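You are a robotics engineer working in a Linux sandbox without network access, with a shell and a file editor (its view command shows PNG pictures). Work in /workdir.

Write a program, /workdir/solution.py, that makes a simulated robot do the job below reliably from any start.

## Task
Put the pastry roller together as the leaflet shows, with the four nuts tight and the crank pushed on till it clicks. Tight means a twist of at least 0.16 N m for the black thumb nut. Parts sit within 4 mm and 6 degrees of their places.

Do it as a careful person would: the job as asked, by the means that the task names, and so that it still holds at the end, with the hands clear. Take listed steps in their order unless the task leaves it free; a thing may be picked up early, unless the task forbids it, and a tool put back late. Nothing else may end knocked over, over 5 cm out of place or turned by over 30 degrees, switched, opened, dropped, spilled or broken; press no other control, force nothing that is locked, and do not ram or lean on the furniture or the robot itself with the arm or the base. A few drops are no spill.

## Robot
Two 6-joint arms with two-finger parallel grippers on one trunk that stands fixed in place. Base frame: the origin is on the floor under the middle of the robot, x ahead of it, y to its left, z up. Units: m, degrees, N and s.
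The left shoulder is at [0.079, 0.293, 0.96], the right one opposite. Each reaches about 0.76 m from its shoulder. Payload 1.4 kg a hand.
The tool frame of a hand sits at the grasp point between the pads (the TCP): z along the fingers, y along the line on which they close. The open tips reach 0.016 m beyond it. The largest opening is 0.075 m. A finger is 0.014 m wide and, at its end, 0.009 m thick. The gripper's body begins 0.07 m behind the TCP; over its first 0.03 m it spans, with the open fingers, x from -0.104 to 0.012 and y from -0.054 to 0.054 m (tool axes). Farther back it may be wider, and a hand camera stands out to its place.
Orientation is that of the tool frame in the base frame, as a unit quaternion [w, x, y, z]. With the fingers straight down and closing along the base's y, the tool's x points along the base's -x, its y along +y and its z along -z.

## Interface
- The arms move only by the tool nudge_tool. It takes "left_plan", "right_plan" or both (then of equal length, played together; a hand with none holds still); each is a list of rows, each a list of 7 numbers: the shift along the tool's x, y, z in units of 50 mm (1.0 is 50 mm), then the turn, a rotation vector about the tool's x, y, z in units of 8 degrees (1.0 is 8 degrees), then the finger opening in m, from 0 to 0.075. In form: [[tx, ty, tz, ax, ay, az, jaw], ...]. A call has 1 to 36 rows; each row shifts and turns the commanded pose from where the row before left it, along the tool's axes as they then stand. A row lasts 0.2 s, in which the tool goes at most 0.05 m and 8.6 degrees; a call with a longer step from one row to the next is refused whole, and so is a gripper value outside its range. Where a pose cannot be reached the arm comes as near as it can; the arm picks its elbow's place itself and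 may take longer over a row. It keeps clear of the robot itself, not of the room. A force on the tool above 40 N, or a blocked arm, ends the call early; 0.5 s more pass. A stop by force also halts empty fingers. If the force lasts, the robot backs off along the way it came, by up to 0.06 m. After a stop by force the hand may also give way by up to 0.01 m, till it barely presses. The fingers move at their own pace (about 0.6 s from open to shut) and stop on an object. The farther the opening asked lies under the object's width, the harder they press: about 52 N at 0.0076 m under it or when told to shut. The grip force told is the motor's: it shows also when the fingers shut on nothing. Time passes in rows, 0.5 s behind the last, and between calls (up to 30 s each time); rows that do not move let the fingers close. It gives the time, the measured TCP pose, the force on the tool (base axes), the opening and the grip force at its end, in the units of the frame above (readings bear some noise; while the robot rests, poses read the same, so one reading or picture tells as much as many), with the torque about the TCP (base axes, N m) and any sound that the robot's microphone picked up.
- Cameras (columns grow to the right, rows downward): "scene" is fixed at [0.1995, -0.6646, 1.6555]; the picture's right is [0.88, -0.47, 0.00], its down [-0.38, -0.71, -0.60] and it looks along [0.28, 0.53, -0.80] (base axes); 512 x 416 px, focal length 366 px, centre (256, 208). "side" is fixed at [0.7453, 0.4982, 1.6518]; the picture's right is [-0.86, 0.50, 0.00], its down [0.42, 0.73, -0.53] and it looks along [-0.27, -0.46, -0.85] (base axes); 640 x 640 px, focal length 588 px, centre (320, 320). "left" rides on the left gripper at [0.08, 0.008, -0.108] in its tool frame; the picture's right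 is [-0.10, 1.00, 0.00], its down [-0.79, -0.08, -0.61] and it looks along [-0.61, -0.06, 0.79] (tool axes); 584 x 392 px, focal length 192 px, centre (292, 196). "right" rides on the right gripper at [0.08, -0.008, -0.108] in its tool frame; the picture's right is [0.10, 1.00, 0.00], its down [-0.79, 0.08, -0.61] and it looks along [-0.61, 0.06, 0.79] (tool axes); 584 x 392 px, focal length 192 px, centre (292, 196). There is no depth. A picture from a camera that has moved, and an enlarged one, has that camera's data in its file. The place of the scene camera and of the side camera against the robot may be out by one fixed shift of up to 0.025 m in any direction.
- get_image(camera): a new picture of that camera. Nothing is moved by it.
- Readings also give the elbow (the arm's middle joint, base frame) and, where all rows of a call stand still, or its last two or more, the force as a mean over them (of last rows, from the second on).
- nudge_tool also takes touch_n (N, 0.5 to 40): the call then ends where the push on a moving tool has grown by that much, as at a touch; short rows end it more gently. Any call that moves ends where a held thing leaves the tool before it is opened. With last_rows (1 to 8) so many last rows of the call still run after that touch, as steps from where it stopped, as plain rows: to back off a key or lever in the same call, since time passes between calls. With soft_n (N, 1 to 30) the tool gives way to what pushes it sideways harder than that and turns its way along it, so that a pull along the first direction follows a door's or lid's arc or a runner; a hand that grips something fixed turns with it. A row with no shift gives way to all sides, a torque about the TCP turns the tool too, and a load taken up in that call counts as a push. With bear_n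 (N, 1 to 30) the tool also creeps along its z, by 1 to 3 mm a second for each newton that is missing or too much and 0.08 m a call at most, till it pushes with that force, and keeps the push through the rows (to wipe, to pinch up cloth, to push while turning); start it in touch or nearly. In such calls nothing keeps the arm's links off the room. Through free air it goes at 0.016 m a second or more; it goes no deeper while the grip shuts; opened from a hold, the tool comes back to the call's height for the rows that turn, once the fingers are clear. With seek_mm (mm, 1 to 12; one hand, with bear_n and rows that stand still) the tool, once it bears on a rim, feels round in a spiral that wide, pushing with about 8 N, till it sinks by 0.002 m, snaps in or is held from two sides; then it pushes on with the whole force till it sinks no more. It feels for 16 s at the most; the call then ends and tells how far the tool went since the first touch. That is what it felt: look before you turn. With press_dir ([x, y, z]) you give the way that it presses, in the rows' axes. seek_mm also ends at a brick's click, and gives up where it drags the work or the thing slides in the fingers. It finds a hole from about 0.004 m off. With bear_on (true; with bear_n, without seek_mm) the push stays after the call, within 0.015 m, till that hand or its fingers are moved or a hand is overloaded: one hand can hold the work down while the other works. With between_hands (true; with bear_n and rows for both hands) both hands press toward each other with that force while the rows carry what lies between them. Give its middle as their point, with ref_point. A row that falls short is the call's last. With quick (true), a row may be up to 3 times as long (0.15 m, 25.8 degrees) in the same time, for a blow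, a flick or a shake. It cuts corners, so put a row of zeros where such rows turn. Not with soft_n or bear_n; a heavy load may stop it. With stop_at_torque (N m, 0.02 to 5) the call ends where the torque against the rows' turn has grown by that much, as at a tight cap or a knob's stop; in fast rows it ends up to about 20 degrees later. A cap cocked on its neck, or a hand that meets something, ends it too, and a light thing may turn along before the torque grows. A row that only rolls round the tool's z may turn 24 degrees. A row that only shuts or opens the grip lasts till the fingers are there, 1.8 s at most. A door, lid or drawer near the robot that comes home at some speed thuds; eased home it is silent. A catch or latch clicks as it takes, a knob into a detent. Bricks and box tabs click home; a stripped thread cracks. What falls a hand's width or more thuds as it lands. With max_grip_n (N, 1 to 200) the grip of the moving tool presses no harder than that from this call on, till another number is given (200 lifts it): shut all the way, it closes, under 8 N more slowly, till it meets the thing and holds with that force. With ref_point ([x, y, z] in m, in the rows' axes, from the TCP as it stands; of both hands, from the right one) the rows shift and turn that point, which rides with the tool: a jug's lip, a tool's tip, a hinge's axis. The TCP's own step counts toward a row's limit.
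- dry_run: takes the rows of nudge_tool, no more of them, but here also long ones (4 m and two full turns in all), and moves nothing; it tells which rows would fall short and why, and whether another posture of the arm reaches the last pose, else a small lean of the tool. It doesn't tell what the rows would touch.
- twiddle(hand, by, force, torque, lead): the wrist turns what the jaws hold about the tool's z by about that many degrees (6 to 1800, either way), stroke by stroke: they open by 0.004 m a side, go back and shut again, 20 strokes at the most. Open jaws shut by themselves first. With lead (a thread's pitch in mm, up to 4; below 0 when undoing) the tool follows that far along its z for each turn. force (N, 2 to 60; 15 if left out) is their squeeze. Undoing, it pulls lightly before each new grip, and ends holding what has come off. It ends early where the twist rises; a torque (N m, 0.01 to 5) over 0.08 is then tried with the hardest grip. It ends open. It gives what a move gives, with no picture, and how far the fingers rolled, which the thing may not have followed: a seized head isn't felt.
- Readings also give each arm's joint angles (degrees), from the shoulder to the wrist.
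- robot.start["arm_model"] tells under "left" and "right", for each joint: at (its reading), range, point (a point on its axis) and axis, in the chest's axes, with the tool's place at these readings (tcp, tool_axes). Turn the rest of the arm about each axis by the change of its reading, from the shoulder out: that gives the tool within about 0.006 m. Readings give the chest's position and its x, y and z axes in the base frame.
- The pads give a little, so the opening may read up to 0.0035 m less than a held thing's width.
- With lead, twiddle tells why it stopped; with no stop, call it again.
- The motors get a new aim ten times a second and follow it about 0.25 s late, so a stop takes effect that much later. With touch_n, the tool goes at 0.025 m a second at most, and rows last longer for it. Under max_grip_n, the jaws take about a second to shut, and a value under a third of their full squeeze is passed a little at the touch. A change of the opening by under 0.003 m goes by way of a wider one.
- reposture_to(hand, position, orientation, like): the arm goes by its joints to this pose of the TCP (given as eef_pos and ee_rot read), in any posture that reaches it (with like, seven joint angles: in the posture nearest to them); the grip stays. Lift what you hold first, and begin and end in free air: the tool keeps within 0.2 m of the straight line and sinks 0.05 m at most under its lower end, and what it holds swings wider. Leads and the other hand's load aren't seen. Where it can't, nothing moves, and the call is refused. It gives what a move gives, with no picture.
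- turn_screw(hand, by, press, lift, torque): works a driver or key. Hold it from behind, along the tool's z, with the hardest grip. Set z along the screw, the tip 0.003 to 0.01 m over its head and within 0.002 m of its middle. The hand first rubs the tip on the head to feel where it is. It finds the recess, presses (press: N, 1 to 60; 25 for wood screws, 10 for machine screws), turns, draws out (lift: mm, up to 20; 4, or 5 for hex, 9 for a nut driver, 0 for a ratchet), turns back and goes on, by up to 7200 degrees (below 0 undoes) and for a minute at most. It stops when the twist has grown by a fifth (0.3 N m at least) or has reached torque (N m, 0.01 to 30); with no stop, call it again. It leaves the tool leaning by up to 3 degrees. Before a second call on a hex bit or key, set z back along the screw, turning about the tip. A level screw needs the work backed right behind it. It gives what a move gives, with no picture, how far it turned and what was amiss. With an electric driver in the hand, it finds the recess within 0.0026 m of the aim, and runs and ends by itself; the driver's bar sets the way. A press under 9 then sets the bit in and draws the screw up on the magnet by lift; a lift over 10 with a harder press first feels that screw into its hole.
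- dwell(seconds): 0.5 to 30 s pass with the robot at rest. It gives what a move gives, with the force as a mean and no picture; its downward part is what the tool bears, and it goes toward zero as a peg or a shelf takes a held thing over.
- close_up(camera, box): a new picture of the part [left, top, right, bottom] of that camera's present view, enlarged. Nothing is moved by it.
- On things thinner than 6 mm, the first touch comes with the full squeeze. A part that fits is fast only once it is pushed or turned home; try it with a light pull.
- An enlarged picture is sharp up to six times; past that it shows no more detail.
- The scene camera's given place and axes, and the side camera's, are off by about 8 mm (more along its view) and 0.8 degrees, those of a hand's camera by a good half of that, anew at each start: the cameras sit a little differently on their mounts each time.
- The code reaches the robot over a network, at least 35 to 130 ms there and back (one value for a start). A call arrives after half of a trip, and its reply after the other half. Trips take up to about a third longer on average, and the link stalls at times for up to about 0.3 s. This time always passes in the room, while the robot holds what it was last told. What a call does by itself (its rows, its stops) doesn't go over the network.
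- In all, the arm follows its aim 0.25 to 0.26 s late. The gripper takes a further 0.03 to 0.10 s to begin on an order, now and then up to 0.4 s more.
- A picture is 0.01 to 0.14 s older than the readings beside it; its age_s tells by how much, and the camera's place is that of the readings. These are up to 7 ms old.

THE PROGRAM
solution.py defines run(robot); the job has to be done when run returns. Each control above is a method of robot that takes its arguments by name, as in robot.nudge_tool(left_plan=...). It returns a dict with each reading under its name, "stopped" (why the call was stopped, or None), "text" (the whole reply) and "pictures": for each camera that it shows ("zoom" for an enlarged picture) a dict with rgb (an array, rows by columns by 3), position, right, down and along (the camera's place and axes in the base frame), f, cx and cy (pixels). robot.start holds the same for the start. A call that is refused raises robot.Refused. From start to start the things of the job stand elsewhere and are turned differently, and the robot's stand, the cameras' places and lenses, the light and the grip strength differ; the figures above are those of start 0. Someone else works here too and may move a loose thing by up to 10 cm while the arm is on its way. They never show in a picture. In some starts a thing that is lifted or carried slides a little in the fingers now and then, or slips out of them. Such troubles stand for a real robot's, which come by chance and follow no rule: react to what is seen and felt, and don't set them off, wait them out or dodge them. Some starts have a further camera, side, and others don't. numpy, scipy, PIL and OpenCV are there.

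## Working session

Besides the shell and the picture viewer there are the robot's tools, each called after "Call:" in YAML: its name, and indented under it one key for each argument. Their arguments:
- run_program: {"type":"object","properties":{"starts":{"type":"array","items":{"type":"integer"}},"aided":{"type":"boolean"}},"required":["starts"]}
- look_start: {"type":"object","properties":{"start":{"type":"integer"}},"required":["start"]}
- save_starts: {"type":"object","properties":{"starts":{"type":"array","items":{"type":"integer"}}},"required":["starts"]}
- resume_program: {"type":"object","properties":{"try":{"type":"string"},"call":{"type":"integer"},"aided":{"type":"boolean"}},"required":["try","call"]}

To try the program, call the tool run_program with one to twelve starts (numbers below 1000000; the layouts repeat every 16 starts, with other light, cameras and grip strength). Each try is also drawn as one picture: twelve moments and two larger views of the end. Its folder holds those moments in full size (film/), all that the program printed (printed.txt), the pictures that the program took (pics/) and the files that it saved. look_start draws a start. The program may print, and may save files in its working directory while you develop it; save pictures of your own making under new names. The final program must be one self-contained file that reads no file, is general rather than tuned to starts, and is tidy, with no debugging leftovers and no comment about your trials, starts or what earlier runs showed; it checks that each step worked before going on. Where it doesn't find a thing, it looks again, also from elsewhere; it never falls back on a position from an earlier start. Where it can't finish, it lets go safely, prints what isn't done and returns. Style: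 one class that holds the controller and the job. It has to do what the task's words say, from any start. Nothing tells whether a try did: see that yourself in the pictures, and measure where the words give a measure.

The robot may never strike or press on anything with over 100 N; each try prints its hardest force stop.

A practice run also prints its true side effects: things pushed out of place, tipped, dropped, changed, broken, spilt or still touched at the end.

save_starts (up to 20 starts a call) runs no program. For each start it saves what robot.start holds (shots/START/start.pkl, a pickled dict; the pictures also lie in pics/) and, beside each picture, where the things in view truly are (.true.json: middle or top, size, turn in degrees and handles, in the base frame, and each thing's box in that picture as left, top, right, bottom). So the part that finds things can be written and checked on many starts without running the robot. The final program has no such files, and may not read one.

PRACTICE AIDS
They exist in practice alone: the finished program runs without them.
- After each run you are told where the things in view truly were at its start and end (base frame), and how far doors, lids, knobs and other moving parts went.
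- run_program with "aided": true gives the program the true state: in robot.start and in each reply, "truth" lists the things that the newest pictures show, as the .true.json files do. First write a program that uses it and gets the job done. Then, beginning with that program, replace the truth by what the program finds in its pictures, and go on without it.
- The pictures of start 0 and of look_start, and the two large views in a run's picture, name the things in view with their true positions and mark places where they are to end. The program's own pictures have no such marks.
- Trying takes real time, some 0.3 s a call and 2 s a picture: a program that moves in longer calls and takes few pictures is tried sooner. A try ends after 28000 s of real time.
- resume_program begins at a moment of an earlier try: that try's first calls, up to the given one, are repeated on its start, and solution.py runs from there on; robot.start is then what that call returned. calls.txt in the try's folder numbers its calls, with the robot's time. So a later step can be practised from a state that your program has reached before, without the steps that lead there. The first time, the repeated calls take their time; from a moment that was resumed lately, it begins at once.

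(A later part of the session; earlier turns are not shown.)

Call:
run_program:
  starts: [33,34,41,44,45,63]

```text
start 33: the program ran to its end; ended at 1619 s after 889 calls; force stops 0; side effects: none; picture: runs/043_start33/film.png
truly, at the start (base frame, m): pastry roller base middle [0.43, -0.05, 0.812], turned -90.0 degrees; riser block middle [0.472, 0.502, 0.76], turned -33.0 degrees; riser block middle [0.45, 0.338, 0.764], turned 81.0 degrees; lower bearing middle [0.397, 0.077, 0.75], turned -92.0 degrees; lower bearing middle [0.336, 0.349, 0.754], turned 121.0 degrees; middle bearing middle [0.582, 0.224, 0.764], turned -15.0 degrees; middle bearing middle [0.489, 0.237, 0.764], turned 119.0 degrees; bearing cap middle [0.605, 0.463, 0.75], turned 46.0 degrees; bearing cap middle [0.662, 0.172, 0.75], turned 11.0 degrees; long drive roller middle [0.325, -0.379, 0.767], turned -177.0 degrees; short top roller middle [0.399, -0.366, 0.767], turned -177.0 degrees; feed table middle [0.51, -0.242, 0.789], turned -114.0 degrees; flour pan middle [0.627, 0.003, 0.753], turned 5.0 degrees; black thumb nut middle [0.416, 0.199, 0.753], turned -127.0 degrees; black thumb nut middle [0.384, 0.433, 0.749], turned -32.0 degrees; black thumb nut middle [0.297, 0.453, 0.749], turned -90.0 degrees
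truly, at the end (base frame, m): pastry roller base middle [0.43, -0.05, 0.812], turned -90.0 degrees; riser block middle [0.431, -0.12, 0.776], turned -90.0 degrees; riser block middle [0.43, 0.02, 0.776], turned 90.0 degrees; lower bearing middle [0.43, 0.019, 0.806], turned -90.0 degrees; lower bearing middle [0.429, -0.12, 0.806], turned 90.0 degrees; middle bearing middle [0.43, 0.021, 0.836], turned -90.0 degrees; middle bearing middle [0.429, -0.119, 0.836], turned 90.0 degrees; bearing cap middle [0.429, -0.121, 0.866], turned 90.0 degrees; bearing cap middle [0.43, 0.02, 0.866], turned 91.0 degrees; long drive roller middle [0.429, -0.051, 0.816], turned 180.0 degrees; short top roller middle [0.43, -0.042, 0.856], turned 180.0 degrees; feed table middle [0.354, -0.05, 0.803], turned -90.0 degrees; flour pan middle [0.507, -0.051, 0.769], turned -89.0 degrees; black thumb nut middle [0.402, -0.12, 0.885], turned -78.0 degrees; black thumb nut middle [0.402, 0.02, 0.885], turned 84.0 degrees; black thumb nut middle [0.458, 0.02, 0.886], turned 149.0 degrees
[777] the base is not where it was
[802] the base is not where it was
[825] the base is not where it was
[851] the base is not where it was

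start 34: the program ran to its end; ended at 1228 s after 578 calls; force stops 0; side effects: none; picture: runs/043_start34/film.png
truly, at the start (base frame, m): pastry roller base middle [0.425, -0.124, 0.812], turned -76.0 degrees; riser block middle [0.348, 0.301, 0.764], turned -172.0 degrees; riser block middle [0.45, 0.438, 0.76], turned 98.0 degrees; lower bearing middle [0.5, 0.191, 0.754], turned 117.0 degrees; lower bearing middle [0.44, 0.245, 0.754], turned -90.0 degrees; middle bearing middle [0.435, 0.044, 0.76], turned -98.0 degrees; middle bearing middle [0.629, 0.359, 0.76], turned 72.0 degrees; bearing cap middle [0.611, -0.061, 0.75], turned -157.0 degrees; bearing cap middle [0.561, 0.031, 0.75], turned 88.0 degrees; long drive roller middle [0.336, -0.417, 0.767], turned 180.0 degrees; short top roller middle [0.411, -0.408, 0.767], turned 180.0 degrees; feed table middle [0.596, -0.36, 0.789], turned 149.0 degrees; flour pan middle [0.49, -0.355, 0.757], turned -90.0 degrees; black thumb nut middle [0.574, 0.251, 0.753], turned 53.0 degrees; black thumb nut middle [0.353, 0.184, 0.753], turned -81.0 degrees; black thumb nut middle [0.285, 0.041, 0.749], turned 14.0 degrees
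truly, at the end (base frame, m): pastry roller base middle [0.425, -0.124, 0.812], turned -76.0 degrees; riser block middle [0.441, -0.193, 0.776], turned 104.0 degrees; riser block middle [0.408, -0.056, 0.776], turned 103.0 degrees; lower bearing middle [0.442, -0.192, 0.806], turned 104.0 degrees; lower bearing middle [0.408, -0.055, 0.806], turned 104.0 degrees; middle bearing middle [0.442, -0.192, 0.836], turned -76.0 degrees; middle bearing middle [0.408, -0.056, 0.836], turned 104.0 degrees; bearing cap middle [0.407, -0.056, 0.866], turned -76.0 degrees; bearing cap middle [0.441, -0.192, 0.866], turned 104.0 degrees; long drive roller middle [0.426, -0.127, 0.816], turned -166.0 degrees; short top roller middle [0.423, -0.117, 0.856], turned -166.0 degrees; feed table middle [0.596, -0.36, 0.789], turned 149.0 degrees; flour pan middle [0.49, -0.355, 0.757], turned -90.0 degrees; black thumb nut middle [0.435, -0.05, 0.885], turned 42.0 degrees; black thumb nut middle [0.414, -0.199, 0.885], turned -37.0 degrees; black thumb nut middle [0.468, -0.186, 0.885], turned -165.0 degrees
[120] the fingers did not close on the lower bearing
[576] no grasp for the nut is within reach
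[576] no grasp for the nut is within reach
[576] no grasp for the nut is within reach
[576] no grasp for the nut is within reach
[576] no grasp for the nut is within reach
Stopped because no grasp for the nut is within reach. Not fitted: nut, pan, feed table, crank

start 41: the program ran to its end; ended at 452 s after 279 calls; force stops 0; side effects: none; picture: runs/043_start41/film.png
truly, at the start (base frame, m): pastry roller base middle [0.363, -0.249, 0.812], turned 93.0 degrees; riser block middle [0.309, 0.235, 0.764], turned 89.0 degrees; riser block middle [0.361, 0.025, 0.764], turned 134.0 degrees; lower bearing middle [0.34, 0.085, 0.754], turned -90.0 degrees; lower bearing middle [0.286, 0.15, 0.754], turned 117.0 degrees; middle bearing middle [0.362, -0.075, 0.76], turned -137.0 degrees; middle bearing middle [0.229, 0.321, 0.76], turned 156.0 degrees; bearing cap middle [0.472, 0.087, 0.754], turned -25.0 degrees; bearing cap middle [0.554, -0.115, 0.75], turned 179.0 degrees; long drive roller middle [0.236, -0.517, 0.767], turned 180.0 degrees; short top roller middle [0.311, -0.508, 0.767], turned 180.0 degrees; feed table middle [0.44, -0.422, 0.791], turned -11.0 degrees; flour pan middle [0.544, -0.307, 0.753], turned 78.0 degrees; black thumb nut middle [0.274, 0.005, 0.753], turned -102.0 degrees; black thumb nut middle [0.196, -0.198, 0.749], turned -149.0 degrees; black thumb nut middle [0.461, 0.21, 0.753], turned -135.0 degrees
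truly, at the end (base frame, m): pastry roller base middle [0.363, -0.249, 0.812], turned 93.0 degrees; riser block middle [0.367, -0.318, 0.776], turned 93.0 degrees; riser block middle [0.358, -0.179, 0.776], turned 93.0 degrees; lower bearing middle [0.358, -0.178, 0.806], turned -87.0 degrees; lower bearing middle [0.367, -0.318, 0.806], turned 94.0 degrees; middle bearing middle [0.342, -0.082, 0.751], turned -155.0 degrees; middle bearing middle [0.358, -0.179, 0.836], turned -86.0 degrees; bearing cap middle [0.472, 0.087, 0.754], turned -25.0 degrees; bearing cap middle [0.554, -0.115, 0.75], turned 179.0 degrees; long drive roller middle [0.363, -0.245, 0.816], turned 4.0 degrees; short top roller middle [0.311, -0.508, 0.767], turned 180.0 degrees; feed table middle [0.44, -0.422, 0.791], turned -11.0 degrees; flour pan middle [0.544, -0.307, 0.753], turned 78.0 degrees; black thumb nut middle [0.274, 0.005, 0.753], turned -102.0 degrees; black thumb nut middle [0.196, -0.198, 0.749], turned -149.0 degrees; black thumb nut middle [0.461, 0.21, 0.753], turned -135.0 degrees
[73] the riser does not sit in the hand as it should
[222] the middle bearing does not sit in the hand as it should
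[276] no grasp for the middle bearing is within reach
[276] no grasp for the middle bearing is within reach
[276] no grasp for the middle bearing is within reach
[276] no grasp for the middle bearing is within reach
[276] no grasp for the middle bearing is within reach
Stopped because no grasp for the middle bearing is within reach. Not fitted: middle bearing, short roller, cap, cap, nut, nut, nut, nut, pan, feed table, crank

start 44: the program ran to its end; ended at 1713 s after 903 calls; force stops 0; side effects: none; picture: runs/043_start44/film.png
truly, at the start (base frame, m): pastry roller base middle [0.314, -0.067, 0.812], turned 80.0 degrees; riser block middle [0.341, 0.169, 0.764], turned 53.0 degrees; riser block middle [0.235, 0.353, 0.764], turned -105.0 degrees; lower bearing middle [0.34, 0.235, 0.754], turned -90.0 degrees; lower bearing middle [0.206, 0.097, 0.75], turned -121.0 degrees; middle bearing middle [0.246, 0.163, 0.764], turned 73.0 degrees; middle bearing middle [0.308, 0.493, 0.76], turned -109.0 degrees; bearing cap middle [0.454, 0.384, 0.754], turned -89.0 degrees; bearing cap middle [0.541, -0.02, 0.75], turned 15.0 degrees; long drive roller middle [0.236, -0.367, 0.767], turned 180.0 degrees; short top roller middle [0.311, -0.358, 0.767], turned 180.0 degrees; feed table middle [0.508, -0.275, 0.789], turned 3.0 degrees; flour pan middle [0.39, -0.305, 0.757], turned -90.0 degrees; black thumb nut middle [0.435, 0.337, 0.753], turned -102.0 degrees; black thumb nut middle [0.282, 0.292, 0.753], turned -168.0 degrees; black thumb nut middle [0.224, 0.423, 0.749], turned 77.0 degrees
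truly, at the end (base frame, m): pastry roller base middle [0.314, -0.067, 0.812], turned 80.0 degrees; riser block middle [0.325, 0.002, 0.776], turned 80.0 degrees; riser block middle [0.302, -0.136, 0.776], turned -100.0 degrees; lower bearing middle [0.325, 0.002, 0.806], turned -99.0 degrees; lower bearing middle [0.302, -0.135, 0.806], turned -100.0 degrees; middle bearing middle [0.325, 0.002, 0.836], turned 81.0 degrees; middle bearing middle [0.302, -0.136, 0.836], turned -100.0 degrees; bearing cap middle [0.325, 0.001, 0.866], turned -100.0 degrees; bearing cap middle [0.302, -0.136, 0.866], turned 80.0 degrees; long drive roller middle [0.314, -0.064, 0.816], turned 171.0 degrees; short top roller middle [0.312, -0.073, 0.856], turned -10.0 degrees; feed table middle [0.39, -0.08, 0.803], turned 80.0 degrees; flour pan middle [0.239, -0.053, 0.769], turned -100.0 degrees; black thumb nut middle [0.353, -0.003, 0.885], turned -3.0 degrees; black thumb nut middle [0.274, -0.131, 0.885], turned -91.0 degrees; black thumb nut middle [0.329, -0.141, 0.885], turned 137.0 degrees
[72] the riser does not sit in the hand as it should
[187] the arm did not get to where it had to go
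[460] the nut is not where it was
[544] the nut is not tight
[800] the base is not where it was
[813] the base was not found
[843] the base is not where it was
[856] the base was not found
[869] the base was not found
Stopped because the base is not where it was. Not fitted: crank

start 45: the program ran to its end; ended at 1825 s after 912 calls; force stops 0; side effects: none; picture: runs/043_start45/film.png
truly, at the start (base frame, m): pastry roller base middle [0.417, -0.18, 0.812], turned 28.0 degrees; riser block middle [0.391, 0.168, 0.764], turned 124.0 degrees; riser block middle [0.564, 0.33, 0.76], turned 9.0 degrees; lower bearing middle [0.396, 0.047, 0.754], turned -141.0 degrees; lower bearing middle [0.292, 0.11, 0.754], turned 14.0 degrees; middle bearing middle [0.492, 0.108, 0.764], turned 173.0 degrees; middle bearing middle [0.502, 0.205, 0.764], turned -90.0 degrees; bearing cap middle [0.61, -0.224, 0.75], turned 168.0 degrees; bearing cap middle [0.599, -0.025, 0.75], turned -175.0 degrees; long drive roller middle [0.274, -0.524, 0.767], turned -179.0 degrees; short top roller middle [0.349, -0.513, 0.767], turned -179.0 degrees; feed table middle [0.552, -0.4, 0.789], turned 28.0 degrees; flour pan middle [0.427, -0.458, 0.757], turned -89.0 degrees; black thumb nut middle [0.351, 0.302, 0.749], turned 10.0 degrees; black thumb nut middle [0.233, -0.142, 0.749], turned -140.0 degrees; black thumb nut middle [0.26, 0.291, 0.749], turned -103.0 degrees
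truly, at the end (base frame, m): pastry roller base middle [0.417, -0.18, 0.812], turned 28.0 degrees; riser block middle [0.478, -0.147, 0.776], turned 27.0 degrees; riser block middle [0.356, -0.213, 0.776], turned 28.0 degrees; lower bearing middle [0.479, -0.146, 0.806], turned 28.0 degrees; lower bearing middle [0.355, -0.213, 0.806], turned -152.0 degrees; middle bearing middle [0.479, -0.147, 0.836], turned 28.0 degrees; middle bearing middle [0.355, -0.213, 0.836], turned -152.0 degrees; bearing cap middle [0.479, -0.147, 0.866], turned 28.0 degrees; bearing cap middle [0.355, -0.213, 0.866], turned 28.0 degrees; long drive roller middle [0.417, -0.181, 0.816], turned -62.0 degrees; short top roller middle [0.412, -0.183, 0.856], turned -62.0 degrees; feed table middle [0.453, -0.248, 0.803], turned 29.0 degrees; flour pan middle [0.38, -0.112, 0.769], turned 28.0 degrees; black thumb nut middle [0.342, -0.189, 0.885], turned 32.0 degrees; black thumb nut middle [0.465, -0.122, 0.885], turned 80.0 degrees; black thumb nut middle [0.368, -0.238, 0.885], turned -64.0 degrees
[275] the fingers did not close on the cap
[741] the crank does not sit in the hand as it should
[778] the crank does not sit in the hand as it should
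[834] the crank does not go in
[859] the crank does not sit in the hand as it should
[880] the crank does not sit in the hand as it should
Stopped because the crank does not sit in the hand as it should. Not fitted: crank

start 63: the program ran to its end; ended at 2474 s after 1214 calls; force stops 0; side effects: none; picture: runs/043_start63/film.png
truly, at the start (base frame, m): pastry roller base middle [0.4, -0.237, 0.812], turned 175.0 degrees; riser block middle [0.318, 0.3, 0.76], turned 167.0 degrees; riser block middle [0.485, 0.024, 0.764], turned 110.0 degrees; lower bearing middle [0.517, 0.154, 0.754], turned 70.0 degrees; lower bearing middle [0.699, 0.072, 0.75], turned 177.0 degrees; middle bearing middle [0.64, 0.222, 0.76], turned -147.0 degrees; middle bearing middle [0.537, 0.21, 0.764], turned -90.0 degrees; bearing cap middle [0.607, -0.122, 0.75], turned 3.0 degrees; bearing cap middle [0.563, 0.044, 0.754], turned 2.0 degrees; long drive roller middle [0.343, -0.514, 0.767], turned 179.0 degrees; short top roller middle [0.418, -0.505, 0.767], turned 179.0 degrees; feed table middle [0.547, -0.447, 0.791], turned 128.0 degrees; flour pan middle [0.651, -0.242, 0.753], turned -61.0 degrees; black thumb nut middle [0.395, -0.073, 0.749], turned -33.0 degrees; black thumb nut middle [0.33, 0.05, 0.753], turned -93.0 degrees; black thumb nut middle [0.335, 0.136, 0.753], turned -95.0 degrees
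truly, at the end (base frame, m): pastry roller base middle [0.4, -0.237, 0.812], turned 175.0 degrees; riser block middle [0.47, -0.242, 0.776], turned 176.0 degrees; riser block middle [0.331, -0.232, 0.776], turned 175.0 degrees; lower bearing middle [0.331, -0.232, 0.806], turned -4.0 degrees; lower bearing middle [0.471, -0.242, 0.806], turned -5.0 degrees; middle bearing middle [0.331, -0.231, 0.836], turned 176.0 degrees; middle bearing middle [0.471, -0.242, 0.836], turned -4.0 degrees; bearing cap middle [0.33, -0.231, 0.866], turned -4.0 degrees; bearing cap middle [0.47, -0.242, 0.866], turned -4.0 degrees; long drive roller middle [0.401, -0.236, 0.816], turned 86.0 degrees; short top roller middle [0.409, -0.236, 0.856], turned -94.0 degrees; feed table middle [0.407, -0.16, 0.803], turned 176.0 degrees; flour pan middle [0.393, -0.314, 0.769], turned -6.0 degrees; black thumb nut middle [0.332, -0.203, 0.885], turned 92.0 degrees; black thumb nut middle [0.328, -0.259, 0.885], turned 37.0 degrees; black thumb nut middle [0.468, -0.27, 0.885], turned -23.0 degrees
[120] the fingers did not close on the lower bearing
[176] no grasp for the lower bearing is within reach
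[190] no grasp for the lower bearing is within reach
[203] no grasp for the lower bearing is within reach
[428] the cap is not where it was
[886] the arm did not get to where it had to go
[982] the crank does not go in
[1045] the crank cannot be brought to its place
[1098] the crank cannot be brought to its place
[1155] the crank cannot be brought to its place
Stopped because the crank cannot be brought to its place. Not fitted: crank
```

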